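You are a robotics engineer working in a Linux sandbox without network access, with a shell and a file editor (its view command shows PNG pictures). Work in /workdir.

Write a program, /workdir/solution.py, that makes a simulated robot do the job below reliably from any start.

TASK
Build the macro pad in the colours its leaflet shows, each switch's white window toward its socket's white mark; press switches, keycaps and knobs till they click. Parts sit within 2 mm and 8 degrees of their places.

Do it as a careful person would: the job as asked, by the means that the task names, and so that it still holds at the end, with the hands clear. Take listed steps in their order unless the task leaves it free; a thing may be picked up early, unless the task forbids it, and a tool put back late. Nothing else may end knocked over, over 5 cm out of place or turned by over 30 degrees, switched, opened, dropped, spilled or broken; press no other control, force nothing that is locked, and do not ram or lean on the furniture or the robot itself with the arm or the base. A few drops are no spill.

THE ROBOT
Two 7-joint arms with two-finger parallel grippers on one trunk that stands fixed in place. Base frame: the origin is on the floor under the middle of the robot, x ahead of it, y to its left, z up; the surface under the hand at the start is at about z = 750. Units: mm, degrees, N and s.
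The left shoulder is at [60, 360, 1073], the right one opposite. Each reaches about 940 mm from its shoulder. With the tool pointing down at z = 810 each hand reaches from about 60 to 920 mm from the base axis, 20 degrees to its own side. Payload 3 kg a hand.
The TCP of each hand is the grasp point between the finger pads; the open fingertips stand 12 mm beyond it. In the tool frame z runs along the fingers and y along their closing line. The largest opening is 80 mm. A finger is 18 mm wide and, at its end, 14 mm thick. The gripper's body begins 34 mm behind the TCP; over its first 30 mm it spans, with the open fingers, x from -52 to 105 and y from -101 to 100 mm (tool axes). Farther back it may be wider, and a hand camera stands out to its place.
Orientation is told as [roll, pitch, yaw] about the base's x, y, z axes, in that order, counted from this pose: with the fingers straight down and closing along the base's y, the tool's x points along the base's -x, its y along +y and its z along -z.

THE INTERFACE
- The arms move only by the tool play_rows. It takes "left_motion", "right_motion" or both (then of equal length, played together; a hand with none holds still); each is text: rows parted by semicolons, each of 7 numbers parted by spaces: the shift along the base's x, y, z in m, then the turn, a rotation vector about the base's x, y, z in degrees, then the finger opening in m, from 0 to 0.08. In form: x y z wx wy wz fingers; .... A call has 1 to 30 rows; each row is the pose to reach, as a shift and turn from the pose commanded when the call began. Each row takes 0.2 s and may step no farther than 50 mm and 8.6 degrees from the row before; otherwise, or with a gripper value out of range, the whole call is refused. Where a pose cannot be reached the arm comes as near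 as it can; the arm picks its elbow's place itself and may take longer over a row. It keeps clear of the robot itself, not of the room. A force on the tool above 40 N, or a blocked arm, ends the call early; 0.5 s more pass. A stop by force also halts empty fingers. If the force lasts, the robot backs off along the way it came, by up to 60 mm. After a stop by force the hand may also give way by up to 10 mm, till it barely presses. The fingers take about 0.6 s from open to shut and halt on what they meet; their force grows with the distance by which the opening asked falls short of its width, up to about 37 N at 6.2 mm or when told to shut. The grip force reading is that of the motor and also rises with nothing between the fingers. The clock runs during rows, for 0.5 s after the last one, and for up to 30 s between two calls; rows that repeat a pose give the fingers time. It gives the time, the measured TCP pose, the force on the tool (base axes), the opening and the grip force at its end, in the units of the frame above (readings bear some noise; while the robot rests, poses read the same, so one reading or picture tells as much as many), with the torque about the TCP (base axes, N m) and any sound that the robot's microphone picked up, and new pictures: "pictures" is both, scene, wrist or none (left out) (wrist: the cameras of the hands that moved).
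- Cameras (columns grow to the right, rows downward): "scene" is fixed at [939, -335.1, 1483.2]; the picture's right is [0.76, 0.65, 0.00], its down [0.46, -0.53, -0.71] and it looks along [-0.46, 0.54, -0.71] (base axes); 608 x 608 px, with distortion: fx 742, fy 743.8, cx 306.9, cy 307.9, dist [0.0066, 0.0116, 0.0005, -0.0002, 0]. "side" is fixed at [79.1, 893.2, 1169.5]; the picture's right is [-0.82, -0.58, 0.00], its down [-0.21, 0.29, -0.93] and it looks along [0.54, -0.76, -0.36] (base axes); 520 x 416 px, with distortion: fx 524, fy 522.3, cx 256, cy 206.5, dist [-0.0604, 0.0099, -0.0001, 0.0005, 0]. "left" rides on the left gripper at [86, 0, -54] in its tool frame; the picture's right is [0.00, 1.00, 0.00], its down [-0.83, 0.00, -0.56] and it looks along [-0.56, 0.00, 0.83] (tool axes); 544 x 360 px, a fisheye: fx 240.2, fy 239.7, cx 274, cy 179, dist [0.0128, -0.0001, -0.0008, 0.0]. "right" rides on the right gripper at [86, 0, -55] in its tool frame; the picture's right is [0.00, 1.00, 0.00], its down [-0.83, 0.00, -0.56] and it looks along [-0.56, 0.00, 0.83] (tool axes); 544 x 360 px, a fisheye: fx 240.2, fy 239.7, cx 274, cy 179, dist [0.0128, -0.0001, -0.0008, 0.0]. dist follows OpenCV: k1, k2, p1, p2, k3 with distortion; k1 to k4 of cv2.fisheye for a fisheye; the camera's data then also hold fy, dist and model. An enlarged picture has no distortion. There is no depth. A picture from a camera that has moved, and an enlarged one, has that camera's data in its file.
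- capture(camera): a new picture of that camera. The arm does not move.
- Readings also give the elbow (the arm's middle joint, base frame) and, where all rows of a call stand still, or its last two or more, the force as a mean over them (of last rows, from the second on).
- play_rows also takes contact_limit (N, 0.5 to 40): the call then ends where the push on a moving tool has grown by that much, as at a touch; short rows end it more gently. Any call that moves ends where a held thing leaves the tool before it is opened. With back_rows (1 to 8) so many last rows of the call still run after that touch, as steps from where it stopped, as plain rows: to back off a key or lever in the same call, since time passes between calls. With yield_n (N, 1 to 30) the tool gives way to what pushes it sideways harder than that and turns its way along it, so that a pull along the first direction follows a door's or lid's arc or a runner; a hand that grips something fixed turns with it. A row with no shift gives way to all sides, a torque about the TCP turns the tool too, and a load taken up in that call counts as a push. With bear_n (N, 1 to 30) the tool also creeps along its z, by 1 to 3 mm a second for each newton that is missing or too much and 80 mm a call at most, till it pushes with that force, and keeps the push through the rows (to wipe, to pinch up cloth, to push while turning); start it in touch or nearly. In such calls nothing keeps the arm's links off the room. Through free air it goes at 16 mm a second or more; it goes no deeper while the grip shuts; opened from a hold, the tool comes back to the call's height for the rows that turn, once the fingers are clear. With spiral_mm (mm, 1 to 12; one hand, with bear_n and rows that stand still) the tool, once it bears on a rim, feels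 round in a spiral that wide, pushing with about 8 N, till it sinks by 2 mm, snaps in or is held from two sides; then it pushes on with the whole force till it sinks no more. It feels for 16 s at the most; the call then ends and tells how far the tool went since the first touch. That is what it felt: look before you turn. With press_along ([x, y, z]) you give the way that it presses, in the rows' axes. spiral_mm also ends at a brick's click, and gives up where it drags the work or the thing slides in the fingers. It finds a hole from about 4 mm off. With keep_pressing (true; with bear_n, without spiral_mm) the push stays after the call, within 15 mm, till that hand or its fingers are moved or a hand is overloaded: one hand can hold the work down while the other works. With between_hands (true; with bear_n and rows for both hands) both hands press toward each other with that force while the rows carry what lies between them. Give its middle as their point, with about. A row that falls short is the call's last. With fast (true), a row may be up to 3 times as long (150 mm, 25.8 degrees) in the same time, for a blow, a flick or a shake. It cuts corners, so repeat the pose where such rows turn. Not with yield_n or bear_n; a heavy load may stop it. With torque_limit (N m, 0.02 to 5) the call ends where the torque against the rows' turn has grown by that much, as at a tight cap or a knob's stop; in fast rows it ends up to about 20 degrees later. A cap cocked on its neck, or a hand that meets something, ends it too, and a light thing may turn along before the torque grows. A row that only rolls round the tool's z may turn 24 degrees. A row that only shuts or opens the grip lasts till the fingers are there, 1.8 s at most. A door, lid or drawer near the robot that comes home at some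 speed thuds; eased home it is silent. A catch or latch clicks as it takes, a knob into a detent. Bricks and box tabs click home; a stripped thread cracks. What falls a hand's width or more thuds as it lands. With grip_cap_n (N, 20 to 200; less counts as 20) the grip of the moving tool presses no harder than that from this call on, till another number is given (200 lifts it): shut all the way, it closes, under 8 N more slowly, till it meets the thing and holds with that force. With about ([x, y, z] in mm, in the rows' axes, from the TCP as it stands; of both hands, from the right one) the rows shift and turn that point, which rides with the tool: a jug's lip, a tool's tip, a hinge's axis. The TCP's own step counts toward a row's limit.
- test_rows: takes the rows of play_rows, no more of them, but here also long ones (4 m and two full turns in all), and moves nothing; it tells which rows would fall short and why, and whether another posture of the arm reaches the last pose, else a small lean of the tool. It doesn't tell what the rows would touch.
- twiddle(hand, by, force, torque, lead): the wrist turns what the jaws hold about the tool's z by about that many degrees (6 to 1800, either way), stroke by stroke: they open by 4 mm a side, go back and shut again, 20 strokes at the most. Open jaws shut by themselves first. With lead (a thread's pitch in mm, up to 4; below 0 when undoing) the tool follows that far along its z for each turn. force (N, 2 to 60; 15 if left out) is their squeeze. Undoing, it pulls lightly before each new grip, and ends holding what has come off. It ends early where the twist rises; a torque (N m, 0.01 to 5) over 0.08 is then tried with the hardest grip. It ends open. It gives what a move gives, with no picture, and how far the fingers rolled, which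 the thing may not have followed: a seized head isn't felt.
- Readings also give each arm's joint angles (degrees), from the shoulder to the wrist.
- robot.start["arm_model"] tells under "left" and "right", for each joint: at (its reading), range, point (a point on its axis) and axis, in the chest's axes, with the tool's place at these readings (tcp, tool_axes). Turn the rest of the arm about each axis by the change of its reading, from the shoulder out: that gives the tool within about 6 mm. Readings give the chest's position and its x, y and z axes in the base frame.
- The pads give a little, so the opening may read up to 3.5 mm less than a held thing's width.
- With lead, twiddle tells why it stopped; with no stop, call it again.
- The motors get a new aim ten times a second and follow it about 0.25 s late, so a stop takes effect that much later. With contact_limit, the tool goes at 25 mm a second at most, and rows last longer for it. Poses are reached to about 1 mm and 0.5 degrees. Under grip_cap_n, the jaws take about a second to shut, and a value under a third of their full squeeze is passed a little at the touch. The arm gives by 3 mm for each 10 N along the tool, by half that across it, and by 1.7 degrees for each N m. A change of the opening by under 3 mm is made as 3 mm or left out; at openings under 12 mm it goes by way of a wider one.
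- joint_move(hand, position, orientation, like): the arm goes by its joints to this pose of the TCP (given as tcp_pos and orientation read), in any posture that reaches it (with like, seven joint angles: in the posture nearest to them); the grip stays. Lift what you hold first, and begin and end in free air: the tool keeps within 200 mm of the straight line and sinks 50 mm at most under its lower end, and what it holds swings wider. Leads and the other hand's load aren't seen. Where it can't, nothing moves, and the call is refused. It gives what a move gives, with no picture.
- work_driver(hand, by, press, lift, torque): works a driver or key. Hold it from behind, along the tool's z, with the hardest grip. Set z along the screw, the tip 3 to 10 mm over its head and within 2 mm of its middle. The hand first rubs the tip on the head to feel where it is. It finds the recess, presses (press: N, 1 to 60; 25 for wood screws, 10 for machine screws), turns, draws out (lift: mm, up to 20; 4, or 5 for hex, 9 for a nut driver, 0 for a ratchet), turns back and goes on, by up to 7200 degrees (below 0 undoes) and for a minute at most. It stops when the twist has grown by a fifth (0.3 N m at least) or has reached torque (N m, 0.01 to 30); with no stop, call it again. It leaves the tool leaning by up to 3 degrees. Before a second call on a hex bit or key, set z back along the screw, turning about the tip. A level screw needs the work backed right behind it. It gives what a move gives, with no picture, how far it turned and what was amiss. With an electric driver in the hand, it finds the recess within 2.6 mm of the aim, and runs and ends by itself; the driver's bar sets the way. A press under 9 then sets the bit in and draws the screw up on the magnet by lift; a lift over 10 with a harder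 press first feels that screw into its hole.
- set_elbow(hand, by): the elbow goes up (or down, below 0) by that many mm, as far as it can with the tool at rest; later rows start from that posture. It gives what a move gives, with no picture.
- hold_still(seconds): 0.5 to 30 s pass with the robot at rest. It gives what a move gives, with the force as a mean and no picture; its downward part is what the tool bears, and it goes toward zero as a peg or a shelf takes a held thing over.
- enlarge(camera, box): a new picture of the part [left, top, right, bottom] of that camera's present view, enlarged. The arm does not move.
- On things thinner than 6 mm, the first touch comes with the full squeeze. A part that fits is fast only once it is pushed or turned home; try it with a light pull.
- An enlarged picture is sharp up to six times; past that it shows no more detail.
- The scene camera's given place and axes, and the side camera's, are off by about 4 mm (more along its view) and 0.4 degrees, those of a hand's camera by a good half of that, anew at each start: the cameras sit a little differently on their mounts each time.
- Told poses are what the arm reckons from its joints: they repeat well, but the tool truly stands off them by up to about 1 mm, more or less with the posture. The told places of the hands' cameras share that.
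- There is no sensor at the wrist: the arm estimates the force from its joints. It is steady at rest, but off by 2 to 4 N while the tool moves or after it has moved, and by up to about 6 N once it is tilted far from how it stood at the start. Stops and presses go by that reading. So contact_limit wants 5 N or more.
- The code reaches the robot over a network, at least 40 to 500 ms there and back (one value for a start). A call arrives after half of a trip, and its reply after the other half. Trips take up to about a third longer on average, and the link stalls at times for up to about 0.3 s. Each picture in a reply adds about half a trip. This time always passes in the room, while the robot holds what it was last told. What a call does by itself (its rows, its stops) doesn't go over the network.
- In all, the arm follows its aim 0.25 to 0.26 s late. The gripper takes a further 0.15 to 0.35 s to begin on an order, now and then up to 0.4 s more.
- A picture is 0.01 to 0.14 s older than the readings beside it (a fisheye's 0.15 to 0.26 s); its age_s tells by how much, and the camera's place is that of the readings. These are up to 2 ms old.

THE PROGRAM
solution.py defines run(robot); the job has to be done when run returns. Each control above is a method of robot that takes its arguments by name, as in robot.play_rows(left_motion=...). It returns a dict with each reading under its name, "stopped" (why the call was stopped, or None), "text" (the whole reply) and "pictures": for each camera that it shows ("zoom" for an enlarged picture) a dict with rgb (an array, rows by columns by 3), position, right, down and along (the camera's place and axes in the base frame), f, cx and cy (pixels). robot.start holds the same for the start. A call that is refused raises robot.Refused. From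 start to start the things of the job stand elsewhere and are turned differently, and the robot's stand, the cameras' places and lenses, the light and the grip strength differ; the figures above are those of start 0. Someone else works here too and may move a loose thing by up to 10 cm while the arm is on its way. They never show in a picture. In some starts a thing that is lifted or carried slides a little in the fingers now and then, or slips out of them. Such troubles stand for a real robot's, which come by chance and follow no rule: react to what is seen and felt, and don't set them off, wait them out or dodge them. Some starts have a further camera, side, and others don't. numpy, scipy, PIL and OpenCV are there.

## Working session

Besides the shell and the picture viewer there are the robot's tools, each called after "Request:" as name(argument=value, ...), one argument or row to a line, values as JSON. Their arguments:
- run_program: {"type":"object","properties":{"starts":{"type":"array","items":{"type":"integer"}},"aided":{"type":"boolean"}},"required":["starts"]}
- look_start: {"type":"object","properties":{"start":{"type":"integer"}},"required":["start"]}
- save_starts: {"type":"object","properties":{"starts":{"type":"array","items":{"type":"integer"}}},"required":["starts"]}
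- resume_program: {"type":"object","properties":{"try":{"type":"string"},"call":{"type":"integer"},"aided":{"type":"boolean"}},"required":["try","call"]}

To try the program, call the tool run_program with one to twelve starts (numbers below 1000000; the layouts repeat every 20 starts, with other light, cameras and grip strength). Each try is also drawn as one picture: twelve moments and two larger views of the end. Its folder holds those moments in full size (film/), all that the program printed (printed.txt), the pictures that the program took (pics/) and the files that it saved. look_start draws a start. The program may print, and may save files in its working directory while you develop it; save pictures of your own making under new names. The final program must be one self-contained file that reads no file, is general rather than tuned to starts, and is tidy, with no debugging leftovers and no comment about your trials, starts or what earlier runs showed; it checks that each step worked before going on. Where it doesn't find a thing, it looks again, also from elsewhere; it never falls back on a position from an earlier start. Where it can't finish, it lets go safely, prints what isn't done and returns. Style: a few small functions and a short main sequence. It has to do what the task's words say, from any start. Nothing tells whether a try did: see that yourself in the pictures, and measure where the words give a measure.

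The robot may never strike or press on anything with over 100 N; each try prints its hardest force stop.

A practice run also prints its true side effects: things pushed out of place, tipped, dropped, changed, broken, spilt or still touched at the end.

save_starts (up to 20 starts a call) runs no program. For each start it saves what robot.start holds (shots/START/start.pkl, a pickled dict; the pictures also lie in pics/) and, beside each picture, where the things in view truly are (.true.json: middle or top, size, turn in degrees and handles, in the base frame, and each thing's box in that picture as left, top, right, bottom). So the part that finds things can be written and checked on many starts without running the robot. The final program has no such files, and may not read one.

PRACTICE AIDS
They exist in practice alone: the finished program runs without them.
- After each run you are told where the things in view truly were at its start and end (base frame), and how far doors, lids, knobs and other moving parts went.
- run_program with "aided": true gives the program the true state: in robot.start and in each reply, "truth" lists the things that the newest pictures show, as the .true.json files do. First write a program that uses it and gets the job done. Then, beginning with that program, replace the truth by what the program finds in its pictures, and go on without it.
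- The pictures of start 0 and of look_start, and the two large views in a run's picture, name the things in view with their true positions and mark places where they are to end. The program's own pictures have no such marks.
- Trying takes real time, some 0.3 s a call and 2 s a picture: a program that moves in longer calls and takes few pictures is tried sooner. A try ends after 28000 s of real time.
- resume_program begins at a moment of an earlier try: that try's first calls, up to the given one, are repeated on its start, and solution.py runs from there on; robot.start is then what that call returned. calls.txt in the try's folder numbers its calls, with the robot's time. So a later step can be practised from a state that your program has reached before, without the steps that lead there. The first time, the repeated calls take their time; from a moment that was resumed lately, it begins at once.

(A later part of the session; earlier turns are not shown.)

```bash
cd /workdir/dev && cat src/a_head.py src/b_see.py
```

```text
"""Builds the macro pad as its leaflet shows. Lengths are in mm, angles in degrees, poses are 4x4 frames."""
from collections import namedtuple

import cv2
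import numpy as np
from scipy.ndimage import gaussian_filter1d, maximum_filter
from scipy.optimize import linear_sum_assignment
from scipy.spatial.transform import Rotation

TABLE, PLATE, RIM, TRAVEL = 750, 772.7, 782, 824
FINGERTIP = 12
SOCKETS = [(x, y) for y in (18, -18) for x in (-60, -33, -6, 21)]
SHAFTS = [(58, 22), (58, -22)]
COLOURS = {
    "switch": dict(red=(1.11, 0.48, 0.40), blue=(0.52, 0.65, 0.94)),
    "keycap": dict(white=(1.07, 1.03, 0.98), yellow=(1.01, 0.84, 0.30), orange=(0.95, 0.52, 0.24),
                   pink=(1.08, 0.81, 0.82), green=(0.33, 0.53, 0.33), teal=(0.39, 0.69, 0.67),
                   purple=(0.59, 0.43, 0.68), black=(0.30, 0.28, 0.27)),
    "knob": dict(gold=(0.71, 0.50, 0.17), silver=(0.64, 0.60, 0.56)),
}
WOOD = (0.76, 0.58, 0.37)
SEARCH_SPOTS = [(560, 110), (560, 390), (560, -170)]
FRONT_SPOT = (370, 50)
LEANS = (-33, 52)
UPRIGHT = np.cos(np.radians(8))
OUT_OF_RANGE = 2000


class Stuck(Exception):
    """The job cannot go on."""


# Geometry

def pose(xyz=(0, 0, 0), yaw=0, pitch=0, roll=0):
    frame = np.eye(4)
    frame[:3, :3] = Rotation.from_euler("xyz", [roll, pitch, yaw], degrees=True).as_matrix()
    frame[:3, 3] = xyz
    return frame


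def raised(frame, height):
    return pose((0, 0, height)) @ frame


def apply(frame, points):
    return np.asarray(points, float) @ frame[:3, :3].T + frame[:3, 3]


def between(frame, other):
    return np.linalg.inv(frame) @ other


def yaw_of(frame):
    return np.degrees(np.arctan2(frame[1, 0], frame[0, 0]))


def lean_of(frame):
    """How far the frame's z axis leans toward +x."""
    return np.degrees(np.arctan2(frame[0, 2], frame[2, 2]))


def wrap(angle, middle=0):
    return (angle - middle + 180) % 360 - 180 + middle


def nudged(frame, change):
    step = np.eye(4)
    step[:3, :3] = cv2.Rodrigues(np.radians(change[3:]))[0]
    step[:3, 3] = change[:3]
    return frame @ step


def box_corners(frame, half_x, half_y, low=0, high=0):
    return apply(frame, [[x, y, z] for x in (-half_x, half_x) for y in (-half_y, half_y) for z in (low, high)])


# Shapes. An edge is two points and a sign: 1 if dark inside, -1 if bright inside, 0 for any change of colour.

def ring(half, corner, z, steps=3):
    angles = np.radians([quarter + k * 90 / steps for quarter in (0, 90, 180, 270) for k in range(steps + 1)])
    signs = np.repeat([[1, 1], [-1, 1], [-1, -1], [1, -1]], steps + 1, axis=0)
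    return np.c_[signs * (half - corner) + corner * np.c_[np.cos(angles), np.sin(angles)], np.full(len(angles), z)]


def pieces(a, b, count, sign=0):
    return [[*a + (b - a) * k / count, *a + (b - a) * (k + 1) / count, sign] for k in range(count)]


def rectangle(x, y, z, half_x, half_y, sign, count=1):
    corners = np.array([[1, 1, 0], [-1, 1, 0], [-1, -1, 0], [1, -1, 0], [1, 1, 0]]) * [half_x, half_y, 0] + [x, y, z]
    return [edge for a, b in zip(corners, corners[1:]) for edge in pieces(a, b, count, sign)]


def outline(vertices, eye):
    """The edges of a convex body's silhouette as seen from eye."""
    rays = vertices - eye
    ahead = rays.mean(0) / np.linalg.norm(rays.mean(0))
    flat = rays @ np.linalg.svd(ahead[None])[2][1:].T / (rays @ ahead)[:, None]
    hull = vertices[cv2.convexHull(np.float32(flat * 1000), returnPoints=False).ravel()]
    return [edge for a, b in zip(hull, np.roll(hull, 1, axis=0))
            for edge in pieces(a, b, int(np.linalg.norm(np.cross(b - a, ahead)) / 3 + 0.6))]


def hidden(eye, points, low, high):
    """Which points a box hides from the eye."""
    rays = points - eye + 1e-9
    near, far = np.sort([(low - eye) / rays, (high - eye) / rays], axis=0)
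    return near.max(-1) < np.minimum(far.min(-1), 1)


def circle(radius, z):
    points = ring(radius, radius, z, 6 if radius > 5 else 2)
    return [[*a, *b, 0] for a, b in zip(points, points[1:]) if np.linalg.norm(a - b) > 1]


def solid(*rings):
    return np.vstack([ring(half, corner, z, 6 if corner > 5 else 2) for half, corner, z in rings])


def inner_box(vertices):
    return vertices.min(0) + 1, vertices.max(0) - 1


class Shape(namedtuple("Shape", "solids top_marks bottom_marks")):
    """Convex solids, and edges that show from above or from below."""

    def edges(self, eye):
        marks = self.top_marks if eye[2] > 12 else self.bottom_marks if eye[2] < -12 else []
        edges = np.array([edge for vertices in self.solids for edge in outline(vertices, eye)] + marks)
        for vertices in self.solids:
            edges = edges[~hidden(eye, (edges[:, :3] + edges[:, 3:6]) / 2, *inner_box(vertices))]
        return edges


class Kind(namedtuple("Kind", "name standing lying yaws turns grip seat entry crown")):
    """A kind of part: its shapes, the yaws to seek it at, the turns it may be fitted with, and its heights.

    grip and crown are above its underside, seat is above the plate, and entry is above the seat.
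    """

    @property
    def half(self):
        return self.standing.solids[0][:, 0].max()

    @property
    def top(self):
        return self.standing.solids[0][:, 2].max()

    @property
    def width(self):
        return 2 * self.half

    def middle(self, frame):
        return apply(frame, (0, 0, self.top / 2))

    def summit(self, frame):
        return apply(frame, self.standing.solids[0])[:, 2].max()

    def block(self, frame):
        return frame, *inner_box(self.standing.solids[0])


HOUSING = solid((7.8, 0.5, 0), (7.8, 0.5, 5.2), (6.4, 0.5, 6.6))
BASE = solid((7, 0.3, 0), (7, 0.3, -3.6), (5.7, 0.3, -5))
STEM, POST = solid((2, 1.4, 6.6), (2, 1.4, 10.2)), solid((2, 2, -5), (2, 2, -8.3))
CAP = Shape([solid((8.8, 0.4, 0.3), (8.7, 0.4, 8.4), (8.25, 0.4, 9.45), (7.2, 0.4, 9.9))], [],
            rectangle(0, 0, 0.3, 2.5, 2.5, 0, 2))
DIAL = Shape([solid((10.5, 10.5, 0), (11, 11, 0.5), (11, 11, 15.2), (10, 10, 16.2))], circle(10, 16.2),
             circle(10.5, 0) + circle(3.2, 0))
WINDOW = rectangle(0, 5.75, 6.6, 4, 2.3, -1, 2)
SWITCH = Kind("switch", Shape([HOUSING], WINDOW, []), Shape([HOUSING, BASE, STEM, POST], [], []),
              yaws=range(0, 360, 15), turns=(0,), grip=10.5, seat=0.3, entry=5, crown=10)
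KEYCAP = Kind("keycap", CAP, CAP, yaws=range(0, 90, 15), turns=(0, 180), grip=13.5, seat=6.8, entry=4, crown=9.9)
KNOB = Kind("knob", DIAL, DIAL, yaws=(0,), turns=(0, 180), grip=14, seat=0.5, entry=11.5, crown=16.2)
Part = namedtuple("Part", "kind colour spot")
Survey = namedtuple("Survey", "hand spot view")
Sighting = namedtuple("Sighting", "survey point in_tray")


# Seeing

def camera_pose(picture):
    frame = np.eye(4)
    frame[:3] = np.array([picture[key] for key in ("right", "down", "along", "position")]).T
    return frame


class View:
    """An enlarged picture with its camera's pose and the boxes that block its sight."""

    def __init__(self, picture, correction, blocks):
        self.rgb = picture["rgb"].astype(np.float32)
        self.focal, self.centre = picture["f"], np.array([picture["cx"], picture["cy"]])
        self.told = camera_pose(picture)
        self.pose, self.blocks = self.told @ correction, blocks

    def pixels(self, points, camera=None):
        local = apply(np.linalg.inv(self.pose if camera is None else camera), points)
        return self.centre + self.focal * local[..., :2] / np.maximum(local[..., 2:], 1)

    def colours(self, pixels):
        return cv2.remap(self.rgb, pixels.astype(np.float32), None, cv2.INTER_LINEAR, borderMode=cv2.BORDER_REPLICATE)

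    def shows(self, points):
        pixels = self.pixels(points)
        seen = ((pixels > 2) & (pixels < np.array(self.rgb.shape[1::-1]) - 3)).all(-1)
        for frame, low, high in self.blocks:
            seen &= ~hidden(between(frame, self.pose)[:3, 3], apply(np.linalg.inv(frame), points), low, high)
        return seen

    def flat(self, frame, half):
        """The picture laid onto the frame's xy plane at 1 mm a pixel, each pixel's point, and if it is in sight."""
        across = np.arange(-half, half + 1.0)
        points = apply(frame, np.stack(np.meshgrid(across, across, [0.0], indexing="ij"), -1)[:, :, 0])
        return self.colours(self.pixels(points)), points, self.shows(points)

    def at_height(self, point, height):
        eye = self.pose[:3, 3]
        return eye + (point - eye) * (height - eye[2]) / (point[2] - eye[2])


def find_edges(view, frame, edges, reach):
    """For each model edge in sight: its middle, the pixel where the picture has it, its normal, and if it was found."""
    edges = edges[view.shows(apply(frame, edges[:, :6].reshape(-1, 2, 3))).all(1)]
    if not len(edges):
        return np.zeros((0, 3)), np.zeros((0, 2)), np.zeros((0, 2)), np.zeros(0)
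    ends = apply(frame, edges[:, :6].reshape(-1, 2, 3))
    pixels = view.pixels(ends)
    along = pixels[:, 1] - pixels[:, 0]
    normal = along[:, ::-1] * [-1, 1] / np.linalg.norm(along, axis=1, keepdims=True)
    per_mm = view.focal / ((ends.mean(1) - view.pose[:3, 3]) @ view.pose[:3, 2])[:, None]
    offsets = np.linspace(-reach, reach, 41)
    line = pixels[:, :1] + np.linspace(0.15, 0.85, 12)[:, None] * along[:, None]
    grid = line[:, :, None] + offsets[:, None] * (normal * per_mm)[:, None, None]
    profiles = view.colours(grid.reshape(-1, 41, 2)).reshape(-1, 12, 41, 3).mean(1)
    blur = max(1.3, 2.4 / reach)
    slope = gaussian_filter1d(profiles, blur, axis=1, order=1, mode="nearest") * blur * 2.5
    strength = np.where(edges[:, 6:] == 0, np.linalg.norm(slope, axis=2), edges[:, 6:] * slope.mean(2))
    peaks = (strength[:, 1:-1] > strength[:, :-2]) & (strength[:, 1:-1] >= strength[:, 2:])
    best = (strength[:, 1:-1] * peaks * (1 - 0.6 * (offsets[1:-1] / reach) ** 2)).argmax(1) + 1
    before, top, after = (strength[np.arange(len(best)), best + k] for k in (-1, 0, 1))
    offset = offsets[best] + reach / 40 * (after - before) / np.maximum(2 * top - before - after, 1e-6)
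    found = view.pixels(ends.mean(1)) + np.clip(offset, -reach, reach)[:, None] * normal * per_mm
    return (edges[:, :3] + edges[:, 3:6]) / 2, found, normal / per_mm, (top > 3) & (top >= before) & (top >= after)


def fit(views, model, start, spread, reaches=(4, 2, 1, 0.6)):
    """Fits a model's edges to the views and returns its pose and the share of edges that agree.

    spread tells how far its shift and turn, and then those of the camera on its mount, may be off; 0 locks one.
    """
    spread = np.r_[spread, np.zeros(12 - len(spread))]
    free, change = spread > 0, np.zeros(12)
    cameras = [view.pose for view in views]

    def misfit(change):
        frame = nudged(start, change[:6])
        return np.concatenate([((view.pixels(apply(frame, points), nudged(camera, change[6:])) - found) * normal).sum(1)
                               for view, camera, (points, found, normal, _) in zip(views, cameras, hits)])

    for reach in reaches:
        frame = nudged(start, change[:6])
        hits = [find_edges(view, frame, model.edges(between(frame, view.pose)[:3, 3]), reach) for view in views]
        valid = np.concatenate([hit[3] for hit in hits])
        errors = misfit(change)
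        slopes = np.array([misfit(change + 1e-3 * unit) - errors for unit in np.eye(12)[free]]).T / 1e-3
        step = np.zeros(free.sum())
        for width in reach * np.array([0.6, 0.4, 0.3, 0.2, 0.2, 0.2]):
            weighted = slopes.T * valid / (1 + ((errors + slopes @ step) / width) ** 2) / 0.2 ** 2
            step = -np.linalg.solve(weighted @ slopes + np.diag(spread[free] ** -2.0),
                                    weighted @ errors + change[free] / spread[free] ** 2)
        change[free] += step
        for view, camera in zip(views, cameras):
            view.pose = nudged(camera, change[6:])
    agreeing = valid * np.exp(-0.5 * (misfit(change) / (0.4 * reaches[-1])) ** 2)
    return nudged(start, change[:6]), agreeing.sum() / (len(agreeing) + 1)


def best_of(fits):
    return max(fits, key=lambda result: result[1])


def log_slopes(picture):
    return np.gradient(cv2.GaussianBlur(np.log(picture + 15), None, 0.8), axis=(0, 1))


def closedness(picture, seen):
    """How clearly each pixel is ringed by an outline of a part's size."""
    down, right = log_slopes(picture)
    sides = []
    for angle in np.arange(16) * np.pi / 8:
        spoke = np.zeros((29, 29), np.uint8)
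        for radius in range(7, 14):
            spoke[14 + round(radius * np.cos(angle)), 14 + round(radius * np.sin(angle))] = 1
        slope = np.linalg.norm(down * np.cos(angle) + right * np.sin(angle), axis=2) * seen
        sides.append(cv2.dilate(slope, spoke, borderValue=0))
    return cv2.GaussianBlur(np.sort(sides, axis=0)[1:6].mean(0).astype(np.float32), None, 2)


def peaks_of(score, least):
    peaks = np.argwhere((score == maximum_filter(score, 15)) & (score > least))
    return sorted(map(tuple, peaks), key=lambda peak: -score[peak])


def patch_colour(picture, row, column, half=4):
    return np.median(picture[max(row - half, 0):row + half + 1, max(column - half, 0):column + half + 1], axis=(0, 1))


def colour_cost(colour, kind, name):
    """How far a colour is from the named one; shade counts for little."""
    ratio = np.log((colour + 0.05) / (np.array(COLOURS[kind.name][name]) + 0.05))
    shade = np.maximum(np.abs(ratio.mean(-1) + 0.15) - 0.15, 0)
    return ratio.std(-1) * 3 ** 0.5 + shade * (0.1 if kind is KNOB else 0.4)


def likeness(picture, seen, part, before=None):
    """How much the patch round each pixel looks like the part, by colour and size, and is new if before is given."""
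    costs = {name: colour_cost(picture, part.kind, name) for name in COLOURS[part.kind.name]}
    alike = np.exp(-(costs[part.colour] / 0.22) ** 2) * (costs[part.colour] == np.min(list(costs.values()), axis=0))
    if before is not None:
        ratio = np.log((picture + 0.08) / (before + 0.08)) * seen[..., None]
        change = np.linalg.norm(ratio - cv2.blur(ratio, (61, 61)), axis=2)
        alike = np.maximum(alike, 0.3) * cv2.erode(np.clip(change / 0.2 - 0.5, 0, 1), np.ones((3, 3)))
    ringed = np.minimum(closedness(picture * 180, seen) / 0.08, 1)
    return cv2.GaussianBlur(cv2.blur(alike * seen, (13, 13)) * ringed ** 2, None, 2)


class Pad:
    """The case with the parts that are in it so far."""

    def __init__(self):
        self.frame, self.parts = None, []

    def nominal(self):
        return raised(self.frame, PLATE - self.frame[2, 3])

    def place(self, part):
        return self.frame @ pose((*part.spot, part.kind.seat))

    def blocks(self):
        return [part.kind.block(self.place(part)) for part in self.parts]

    def heights(self, points):
        """How high the case and what is on it stand at these points."""
        local = apply(np.linalg.inv(self.frame), points)[..., :2]
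        heights = np.where((np.abs(local) < (80, 47.5)).all(-1), PLATE, TABLE)
        fitted = [(part.spot, part.kind.half, part.kind.seat + part.kind.top) for part in self.parts]
        for spot, half, top in [(spot, 3, 12) for spot in SHAFTS] + fitted:
            heights = np.where((np.abs(local - spot) < half).all(-1), PLATE + top, heights)
        return heights

    def explains(self, point, kind):
        """Whether what looks like a loose part with its middle at the point belongs to the case or is fitted to it."""
        fitted = [part.kind.middle(self.place(part)) for part in self.parts if kind is SWITCH or part.kind is kind]
        return point[2] < self.heights(point) - 7 or any(np.linalg.norm(middle - point) < 6 for middle in fitted)

    def edges(self, eye):
        edges = rectangle(0, 0, 0, 79.7, 47.2, 0, 8)
        edges = [edge for index, edge in enumerate(edges) if 0 < index % 8 < 7]
        for x, y in SOCKETS:
            edges += rectangle(x, y + 11.28, 0, 4.05, 1.48, -1)
            if not any(part.spot == (x, y) for part in self.parts):
                edges += rectangle(x, y, 0, 7.47, 7.47, 1)
        for part in {part.spot: part for part in self.parts}.values():
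            origin = np.array([*part.spot, part.kind.seat])
            edges += list(part.kind.standing.edges(eye - origin)[::3] + [*origin, *origin, 0])
        return np.array(edges)

    def guesses(self, view, middle):
        """The frames at which the grid of sockets best matches the picture."""
        picture, points, seen = view.flat(pose((*middle, PLATE + 5)), 200)
        ringed, guesses = np.minimum(closedness(picture, seen), 0.12), []
        for yaw in range(0, 360, 3):
            shifts = np.round(apply(pose(yaw=yaw), np.c_[SOCKETS, np.zeros(8)])[:, :2]).astype(int)
            score = sum(np.roll(ringed, -shift, axis=(0, 1)) for shift in shifts)
            guesses.append((pose((*points.reshape(-1, 3)[score.argmax(), :2], PLATE), yaw), score.max()))
        return [frame for frame, _ in sorted(guesses, key=lambda guess: -guess[1])[:16]]


def read_sheet(view, near):
    """Finds the leaflet's FROM ABOVE panel; returns the sheet's frame at its middle, or None."""
    facing = pose(near, -90) @ pose(roll=60)
    picture, points, seen = view.flat(facing, 300)
    value = picture.max(2)
    paper = cv2.morphologyEx(cv2.GaussianBlur(value, None, 1), cv2.MORPH_CLOSE, np.ones((81, 81), np.uint8))
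    dark = np.uint8((value < 0.62 * paper) & seen)
    for contour in cv2.findContours(dark, cv2.RETR_LIST, cv2.CHAIN_APPROX_NONE)[0]:
        top, left, height, width = cv2.boundingRect(contour)
        if 55 < width < 140 and abs(width / height - 1.69) < 0.12 and cv2.contourArea(contour) > 0.88 * width * height:
            eye, middle = view.pose[:3, 3], points[left:left + width, top:top + height].mean((0, 1))
            facing[:3, 3] = eye + (middle - eye) * 91 / width
            return facing
    return None


def printed_names(view, sheet, kind, spots):
    """The names of the colours that are printed at these spots of the sheet."""
    picture = view.flat(sheet, 220)[0]
    paper = patch_colour(picture, 220, 220 + 36)
    colours = [patch_colour(picture, 220 + round(u), 220 + round(v), 2) / paper for u, v in spots]
    names = list(COLOURS[kind.name])
    costs = np.array([[colour_cost(colour, kind, name) for name in names] for colour in colours])
    chosen = linear_sum_assignment(costs)
    note("printed", kind.name, costs[chosen])  #D
    return [names[index] for index in chosen[1]] if costs[chosen].max() < 0.5 else []


def sheet_parts(view, sheet):
    """All parts in the order of the leaflet's steps."""
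    rows = printed_names(view, sheet, SWITCH, [(-166, 190), (-66, 190)])
    parts = [Part(SWITCH, name, spot) for name, spot in zip(np.repeat(rows, 4), SOCKETS)]
    for kind, spots in ((KEYCAP, SOCKETS), (KNOB, SHAFTS)):
        names = printed_names(view, sheet, kind, np.array(spots) * 0.567)
        parts += [Part(kind, name, spot) for name, spot in zip(names, spots)]
    return parts


def wooden(picture):
    hue, saturation, _ = cv2.split(cv2.cvtColor(picture / 255, cv2.COLOR_RGB2HSV))
    return (hue > 18) & (hue < 50) & (saturation > 0.38)


def trays_in(picture, seen):
    """Which pixels lie inside a tray, and the colour that white has there, judged by the wood."""
    wood = cv2.morphologyEx(np.uint8(seen & wooden(picture)), cv2.MORPH_OPEN, np.ones((3, 3)))
    trays = np.zeros_like(wood)
    for contour in cv2.findContours(wood, cv2.RETR_EXTERNAL, cv2.CHAIN_APPROX_SIMPLE)[0]:
        if min(cv2.minAreaRect(contour)[1]) > 60:
            cv2.fillConvexPoly(trays, cv2.convexHull(contour), 1)
    white = np.median(picture[wood & trays > 0], axis=0) / WOOD if trays.any() else None
    return cv2.erode(trays, np.ones((19, 19))), white


def edginess(view, frame, half):
    """Where the frame's xy plane shows sharp edges, at 1 mm a pixel; what is out of sight counts as one."""
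    picture, _, seen = view.flat(frame, half)
    return np.float32((np.linalg.norm(log_slopes(picture), axis=(0, 3)) > 0.08) | ~seen)


def crowding(view, grasp, kind):
    """How much stands where the fingers would come down."""
    edges = edginess(view, pose((*grasp[:2, 3], grasp[2, 3] - 8), yaw_of(grasp)), 26)[17:36]
    width = 23 - round(kind.half)
    return max(edges[:, :width].mean(), edges[:, -width:].mean())


def relief(views, pad, middle):
    """Points round a fallen part, each as high as the case, a tray's rim or a neighbour in the tray stands there."""
    level = pose((*middle[:2], max(RIM, middle[2] + 2)))
    layers = [view.flat(level, 40) for view in views]
    points = layers[0][1]
    if middle[2] < PLATE:
        taken = [wooden(picture) | ~seen for picture, _, seen in layers]
    else:
        taken = [edginess(view, level, 40) > 0 for view in views] + [np.linalg.norm(points - middle, axis=2) > 13]
    heights = pad.heights(points)
    points[..., 2] = np.where(np.all(taken, axis=0) & (heights == TABLE), level[2, 3], heights)
    return points.reshape(-1, 3)


def hollow(view, frame, kind):
    """Whether the top of a cap or knob at this pose shows the hole of an underside."""
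    grey = view.flat(frame @ pose((0, 0, kind.top)), 6)[0].mean(2)
    around = min(side.mean() for side in (grey[5:8, :2], grey[5:8, -2:], grey[:2, 5:8], grey[-2:, 5:8]))
    return kind is not SWITCH and grey[5:8, 5:8].mean() < 0.83 * around


def coloured(view, white, frame, part, tolerance):
    """Whether what is at this pose has the part's colour."""
    colour = view.flat(pose(part.kind.middle(frame)), 7)[0].mean((0, 1)) / white
    least = min(colour_cost(colour, part.kind, name) for name in COLOURS[part.kind.name])
    return colour_cost(colour, part.kind, part.colour) < min(least + 0.08, tolerance)


def shows_top(view, white, frame, part):
    return coloured(view, white, frame, part, 0.4) and not hollow(view, frame, part.kind)


def fit_standing(views, kind, frame, heights, yaws=(0,)):
    """Fits an upright part that the first view shows at the frame, from each of these heights and yaws."""
    middle = kind.middle(frame)
    starts = [pose(views[0].at_height(middle, height + kind.top / 2) - (0, 0, kind.top / 2), yaw_of(frame) + yaw)
              for height in heights for yaw in yaws]
    return best_of(fit(views, kind.standing, start, [4, 4, 6, 0, 0, 10 * (kind is not KNOB)]) for start in starts)


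def rough_pose(view, kind, point):
    """The pose of a part that stands near the point, from one picture taken from above."""
    picture, points, seen = view.flat(pose(point), 36)
    ringed = closedness(picture, seen) * seen * np.exp(-(np.linalg.norm(points - point, axis=2) / 20) ** 2)
    middle = points.reshape(-1, 3)[ringed.argmax()]
    return fit_standing([view], kind, pose(middle - (0, 0, kind.top / 2)), (PLATE + 8, TABLE + 5), kind.yaws)


def middle_of(views, white, part, ray):
    """Where along a line of sight the views agree on something that looks like the part."""
    best = []
    for point in ray:
        layers = [view.flat(pose(point), 24) for view in views]
        points = layers[0][1]
        score = sum(likeness(picture / white, seen, part) for picture, _, seen in layers)
        score *= np.exp(-(np.linalg.norm(points - point, axis=2) / 10) ** 2)
        best.append((points.reshape(-1, 3)[score.argmax()], score.max()))
    return best_of(best)[0]


def grain(views, point):
    """The yaw of the stripes round the point, such as the flutes of a knob on its side; None if there are none."""
    patch = pose(point) @ np.diag([0.3, 0.3, 1, 1])
    slopes = np.array([down + 1j * right for down, right in (log_slopes(view.flat(patch, 12)[0]) for view in views)])
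    coherence = (slopes ** 2).mean() / ((abs(slopes) ** 2).mean() + 0.012 ** 2)
    return np.angle(coherence, deg=True) / 2 + 90 if abs(coherence) > 0.4 else None


def lying_pose(views, kind, middle):
    """The pose of a part that may lie any way up, and how well it fits."""
    spread = [4, 4, 4, 15, 15, 15 * (kind is not KNOB)]
    guesses = [pose(middle, yaw, tilt)
               for tilt in (0, 45, 90, 135, 180) for yaw in range(0, 360 if tilt % 180 else 90, 18)]
    axis = grain(views, middle) if kind is KNOB else None
    if axis is not None:
        spread = [4, 4, 4, 2, 10, 0]
        guesses = [pose(middle - (0, 0, depth), axis + turn, tilt) @ pose((0, aside, 0))
                   for depth in (3, 7) for turn in (0, 180) for tilt in (60, 90, 120) for aside in (-3, 0, 3)]
    rough = sorted((fit(views, kind.lying, guess @ pose((0, 0, -kind.top / 2)), spread, (4, 2.5, 1.2))
                    for guess in guesses), key=lambda result: -result[1])
    return best_of(fit(views, kind.lying, start, spread, (2, 1, 0.6)) for start, _ in rough[:8])


def any_pose(views, white, part, ray, up):
    """The pose of a part that stands or lies on a line of sight, and how well it fits; up is a hint of its top's way."""
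    kind = part.kind
    lying, quality = lying_pose(views, kind, middle_of(views, white, part, ray))
    level = pose(kind.middle(lying) - (0, 0, kind.top / 2), yaw_of(lying))
    level = fit_standing(views, kind, level, [level[2, 3]], kind.yaws)[0]
    standing, agreement = fit(views, kind.standing, level, [4, 4, 4, 10, 10, 10 * (kind is not KNOB)], (2, 1.5, 1, 0.6))
    flat = abs(lying[2, 2]) > 0.86
    if shows_top(views[0], white, standing, part) and (agreement > 0.56 or flat and agreement > quality - 0.1):
        return standing, agreement
    flipped = lying @ pose((0, 0, kind.top), pitch=180)
    if flat:
        wrong_way = shows_top(views[0], white, lying if lying[2, 2] > 0 else flipped, part) != (lying[2, 2] > 0)
    else:
        wrong_way = kind is not SWITCH and lying[:3, 2] @ up < -0.3
    return flipped if wrong_way else lying, quality
```

```bash
cd /workdir/dev && cat src/c_move.py src/z_debug.py; cat x_lose.py
```

```text
# Moving

class Hand:
    """One arm with its gripper and camera. Its frame has the base's axes when the fingers point down."""

    def __init__(self, robot, name):
        self.robot, self.name, self.side = robot, name, 1 if name == "left" else -1
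        self.reply, self.lens = robot.start, robot.start["pictures"][name]
        self.aim, self.opening, self.clicked = self.pose, 80, False
        self.mount, self.correction = between(self.pose, camera_pose(self.lens)), np.eye(4)
        self.white = np.full(3, 200.0)

    @property
    def pose(self):
        roll, pitch, yaw = self.reply[self.name + "_orientation"]
        return pose(self.reply[self.name + "_tcp_pos"], yaw, pitch, roll)

    @property
    def gap(self):
        return self.reply[self.name + "_finger_gap"]

    @property
    def loaded(self):
        return self.opening == 0 and self.gap > 5

    def distance(self, point):
        return np.hypot(point[0] - 60, point[1] - 360 * self.side)

    def twist(self, frame):
        """How far the wrist stands from the middle of its range at this pose."""
        bearing = np.degrees(np.arctan2(frame[1, 3] - 360 * self.side, frame[0, 3] - 60))
        return wrap(yaw_of(frame) - bearing + 45 * self.side)

    def move(self, target=None, opening=None, step=40, rest=1, **options):
        """One straight move; tells whether the hand arrived."""
        target = self.aim if target is None else target
        self.opening = self.opening if opening is None else opening
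        shift = target[:3, 3] - self.aim[:3, 3]
        turn = Rotation.from_matrix(target[:3, :3] @ self.aim[:3, :3].T).as_rotvec(degrees=True)
        count = min(int(max(np.linalg.norm(shift) / step, np.linalg.norm(turn) / 8)) + 1, 30 - rest)
        shares = np.minimum(np.arange(1, count + rest + 1) / count, 1)
        rows = [[*share * shift / 1000, *share * turn, self.opening / 1000] for share in shares]
        motion = "; ".join(" ".join(f"{value:.6f}" for value in row) for row in rows)
        self.reply = self.robot.play_rows(**{self.name + "_motion": motion}, **options)
        self.clicked |= any(line.startswith("heard") and ("snap" in line or "click" in line)
                            for line in self.reply["text"].splitlines())
        arrived = not self.reply["stopped"] and np.linalg.norm((self.pose - target)[:3, 3]) < 2.5
        log_move(self, target, options)  #D
        self.aim = target if arrived else self.pose
        return arrived

    def rise(self):
        if self.aim[2, 3] < TRAVEL - 1:
            self.move(raised(self.aim, TRAVEL - self.aim[2, 3]), step=20, rest=0)

    def travel(self, target, opening=None):
        """Goes to the target by a way that clears the trays and keeps within the wrist's range."""
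        self.rise()
        above = raised(target, max(TRAVEL - target[2, 3], 0))
        swing = wrap(yaw_of(above) - yaw_of(self.aim), self.twist(above) - self.twist(self.aim))
        if abs(swing) > 150:
            self.move(pose((self.aim + above)[:3, 3] / 2, yaw_of(self.aim) + swing / 2), opening, rest=0)
        arrived = self.move(above, opening, rest=2)
        return arrived and (target[2, 3] >= TRAVEL or self.move(target, step=5, rest=2, contact_limit=10))

    def settle(self, target):
        """Takes out what is left between the hand and a target close by."""
        for _ in range(2):
            error = (target - self.pose)[:3, 3]
            if np.abs(error[:2]).max() < 0.35 and np.abs(target - self.pose)[:3, :3].max() < 0.015:
                break
            self.move(pose(self.aim[:3, 3] + error - target[:3, 3]) @ target, step=5)

    def lower(self, height, force=7, step=2):
        """Goes straight down to this height or till it touches; returns how far above the height it ended."""
        self.move(raised(self.aim, height - self.pose[2, 3]), step=step, contact_limit=force)
        return self.pose[2, 3] - height

    def straddle(self, grasp, opening, height):
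        """Comes down round a part from this height over the grasp; returns how far short of it the hand ended."""
        above = raised(grasp, height)
        if self.move(above, opening, step=5, rest=3, contact_limit=10):
            self.settle(above)
            self.lower(grasp[2, 3], step=3)
        miss = (self.pose - grasp)[:3, 3]
        note("BLOCKED", miss[2], miss[:2]) if miss[2] > 2 or np.linalg.norm(miss[:2]) > 2.5 else 0  #D
        return miss[2] if np.linalg.norm(miss[:2]) < 2.5 else height

    def holds(self, width, tolerance=1.3):
        return self.opening == 0 and abs(self.gap + 0.85 - width) < tolerance

    def grip(self, width, tolerance=1.3):
        """Shuts the fingers, and opens them again unless they hold something of this width."""
        self.move(opening=0, rest=2)
        if not self.holds(width, tolerance):
            note("MISSED", self.gap, width)  #D
            self.release()
        return self.opening == 0

    def release(self):
        self.move(opening=self.gap + 5, rest=2)

    def set_down(self, target):
        """Lowers what the hand holds till it touches, near the target, and lets it go."""
        self.travel(raised(target, 16))
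        self.lower(target[2, 3] - 6)
        self.release()

    def park(self):
        home = pose((420, 450 * self.side, 1020))
        if not np.allclose(self.aim, home):
            self.travel(home)

    def look(self, points, blocks=()):
        """An enlarged picture round the points."""
        local = apply(np.linalg.inv(self.pose @ self.mount @ self.correction), points)
        off_axis = np.linalg.norm(local[:, :2], axis=1, keepdims=True)
        angle = np.arctan2(off_axis, local[:, 2:])
        radius = angle if self.lens.get("model") == "fisheye" else np.tan(np.minimum(angle, 1.3))
        pixels = [self.lens["cx"], self.lens["cy"]] + self.lens["f"] * radius * local[:, :2] / off_axis
        size = np.array(self.lens["rgb"].shape[1::-1])
        low, high = np.clip(pixels.min(0), 0, size - 40), np.clip(pixels.max(0), 40, size)
        box = [int(value) for value in (*low, *np.maximum(high, low + 40))]
        picture = self.robot.enlarge(camera=self.name, box=box)["pictures"]["zoom"]
        fingers = [(self.pose @ pose(yaw=yaw) @ pose((0, self.gap / 2, 0)), np.array(low), np.array(high))
                   for yaw in (0, 180) for low, high in (((-10, 1, -12.5), (10, 16, 16)), ((-13, 10, 8), (13, 45, 50)))]
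        view = View(picture, self.correction, fingers + list(blocks)); keep(view, self); return view  #D
        return View(picture, self.correction, fingers + list(blocks))


import os, pickle, time
np.set_printoptions(suppress=True, linewidth=250, precision=2)
_LOG = []; _N = [0, 0]
def _f(a):
    if isinstance(a, np.ndarray) and a.shape == (4, 4):
        r = Rotation.from_matrix(a[:3, :3]).as_euler("xyz", degrees=True)
        return "[%.2f %.2f %.2f|r%.1f p%.1f y%.1f]" % (*a[:3, 3], *r)
    if isinstance(a, (float, np.floating)): return "%.2f" % a
    return str(a)
def note(*a):
    if not _LOG: _LOG.append(open("log.txt", "w"))
    print("#%d" % _N[1], *[_f(x) for x in a], file=_LOG[0], flush=True)
def log_move(h, target, options):
    r = h.reply
    extra = [l[:110] for l in r["text"].split("\n") if l and not l.startswith(("left_", "right_", "chest", "t:", "left j", "right j", "stops so", "truth"))]
    note("   .", h.name[0], "t%.0f" % r["t"], h.pose, "err", (h.pose - target)[:3, 3], "gap", h.gap, "F", r[h.name + "_force"], options or "", extra or "")
def show(tag, v, frame, model):
    im = np.clip(v.rgb, 0, 255).astype(np.uint8).copy(); E = model.edges(between(frame, v.pose)[:3, 3])
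    P, F, N, ok = find_edges(v, frame, E, .8); q = v.pixels(apply(frame, P)) if len(P) else []
    for a, b, n, o in zip(q, F, N, ok):
        t = np.array([n[1], -n[0]]); t = t / np.linalg.norm(t) * 4; good = o and abs((a - b) @ n) < .35
        cv2.line(im, tuple(np.int32((a - t) * 16)), tuple(np.int32((a + t) * 16)), (0, 255, 0) if good else (255, 0, 255), 1, cv2.LINE_AA, 4)
    name = "%03d_%s" % (_N[1], tag); cv2.putText(im, name, (5, 15), 0, .5, (255, 255, 0))
    cv2.imwrite("o" + name + ".jpg", im[..., ::-1])
    pickle.dump(frame, open("f" + name + ".pkl", "wb"))
def keep(v, h):
    v.number = _N[1]
    pickle.dump(dict(rgb=cv2.imencode(".jpg", v.rgb[..., ::-1].astype(np.uint8), [1, 97, cv2.IMWRITE_JPEG_SAMPLING_FACTOR, cv2.IMWRITE_JPEG_SAMPLING_FACTOR_444])[1], focal=v.focal, centre=v.centre, told=v.told, pose=v.pose, blocks=v.blocks, hand=h.pose, gap=h.gap, name=h.name, truth=_T[0]), open("v%03d.pkl" % _N[1], "wb"))
_T = [None]; _ALL = []
def dump(b, part, trail):
    plain = lambda p: (p.kind.name, str(p.colour), p.spot); sv = lambda s: (s.hand.name, tuple(map(float, s.spot)), s.view.number)
    pickle.dump(dict(frame=b.pad.frame, done=[plain(p) for p in b.pad.parts], todo=[plain(p) for p in _ALL[_ALL.index(part):]], all=[plain(p) for p in _ALL], sheet=b.sheet, last=b.last_spot, hand=b.hand.name,
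                     first=[sv(s) for s in b.first_surveys], trail=({k: sv(s) for k, s in trail.surveys.items()}, trail.free_spot, trail.up),
                     ready=[h.name for h in b.ready], hands={h.name: (h.correction, h.white, h.opening, h.aim) for h in (b.left, b.right)}), open("s%03d.pkl" % _N[1], "wb"))
def keep_pair(before, picture, seen, score, white, part, spot):
    im = np.hstack([before, picture, np.clip(score * 500, 0, 255)[..., None] + 60 * ~seen[..., None] * np.array([1, 0, 0])])
    cv2.imwrite("o%03d_pair.jpg" % _N[1], np.clip(im, 0, 255).astype(np.uint8)[..., ::-1])
def keep_study(ray, white, part, pad, found, up):
    plain = lambda p: (p.kind.name, str(p.colour), p.spot)
    pickle.dump(dict(ray=ray, white=white, part=plain(part), frame=pad.frame, done=[plain(p) for p in pad.parts], found=found, up=up), open("y%03d.pkl" % _N[1], "wb"))
    note("TRUTH", [(t["name"][:12], t["centre"], t.get("tilt"), t["yaw"]) for t in _T[0] or [] if part.colour in t["name"] and part.kind.name in t["name"] and np.linalg.norm(np.array(t["centre"][:2]) - ray[5][:2]) < 40])
def final_look(b):
    if b.pad.frame is None: return
    h = b.take(b.left); m = b.pad.frame[:3, 3]
    h.travel(pose(m + (10, 0, 110), 0, 10), opening=80); v = h.look(box_corners(b.pad.frame, 85, 55)); cv2.imwrite("final.jpg", v.rgb[..., ::-1].astype(np.uint8))
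_run = run
def run(robot):
    first = dict(robot.start)
    if "left" not in first["pictures"] or "right" not in first["pictures"]:
        first["pictures"] = {n: robot.capture(camera=n)["pictures"][n] for n in ("left", "right")}
    class Proxy:
        start, Refused = first, robot.Refused
        def __getattr__(self, name):
            def call(**k):
                _N[1] += 1
                r = getattr(robot, name)(**k); _T[0] = r.get("truth") or _T[0]
                return r
            return call
    _T.append(robot.start.get('truth') or []); _run(Proxy())

_done, _insert, _install, _P = set(), insert, install, dict(switch=.35, keycap=.35, knob=.6)
_R = []
def insert(b, h, part, held):
    if not _R: _R.append(np.random.default_rng(int(abs(b.pad.frame[0, 3] * 1000)) % 9973))
    R = _R[0]
    if (part.kind.name, part.spot) in _done or (_done.add((part.kind.name, part.spot)), R.random())[1] > _P[part.kind.name]: return _insert(b, h, part, held)
    mode = R.random(); target = raised(seat_pose(b, h, part, held), 44 - part.kind.seat)
    if mode < .1: h.move(raised(h.aim, R.uniform(8, 30)), step=20, rest=0); h.move(opening=30, rest=3)
    elif mode < .35: h.travel(target); h.move(opening=30, rest=3)
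    else:
        h.rise(); target[2, 3] = TRAVEL
        shift = target[:3, 3] - h.aim[:3, 3]; turn = wrap(yaw_of(target) - yaw_of(h.aim), h.twist(target) - h.twist(h.aim))
        n = int(max(np.linalg.norm(shift) / 40, abs(turn) / 8)) + 1; k = R.integers(1, n + 1)
        rows = [[*(min(i / n, 1) * shift / 1000), 0, 0, min(i / n, 1) * turn, 0 if i < k - 1 else 0.03] for i in range(1, min(k + 3, n + 3, 31))]
        h.reply = h.robot.play_rows(**{h.name + "_motion": "; ".join(" ".join("%.5f" % v for v in r) for r in rows)}); h.aim = h.pose
    h.move(opening=0, rest=3); note("LOSE", part.colour, part.kind.name, h.pose[:3, 3])
    return False
_fails = []
def install(b, part):
    if len(_fails) > 1 or part.kind is KEYCAP and not any(p.spot == part.spot for p in b.pad.parts): return
    try: _install(b, part)
    except Stuck as e: note("FAILED", e); print("FAILED", e); _fails.append(1)
```

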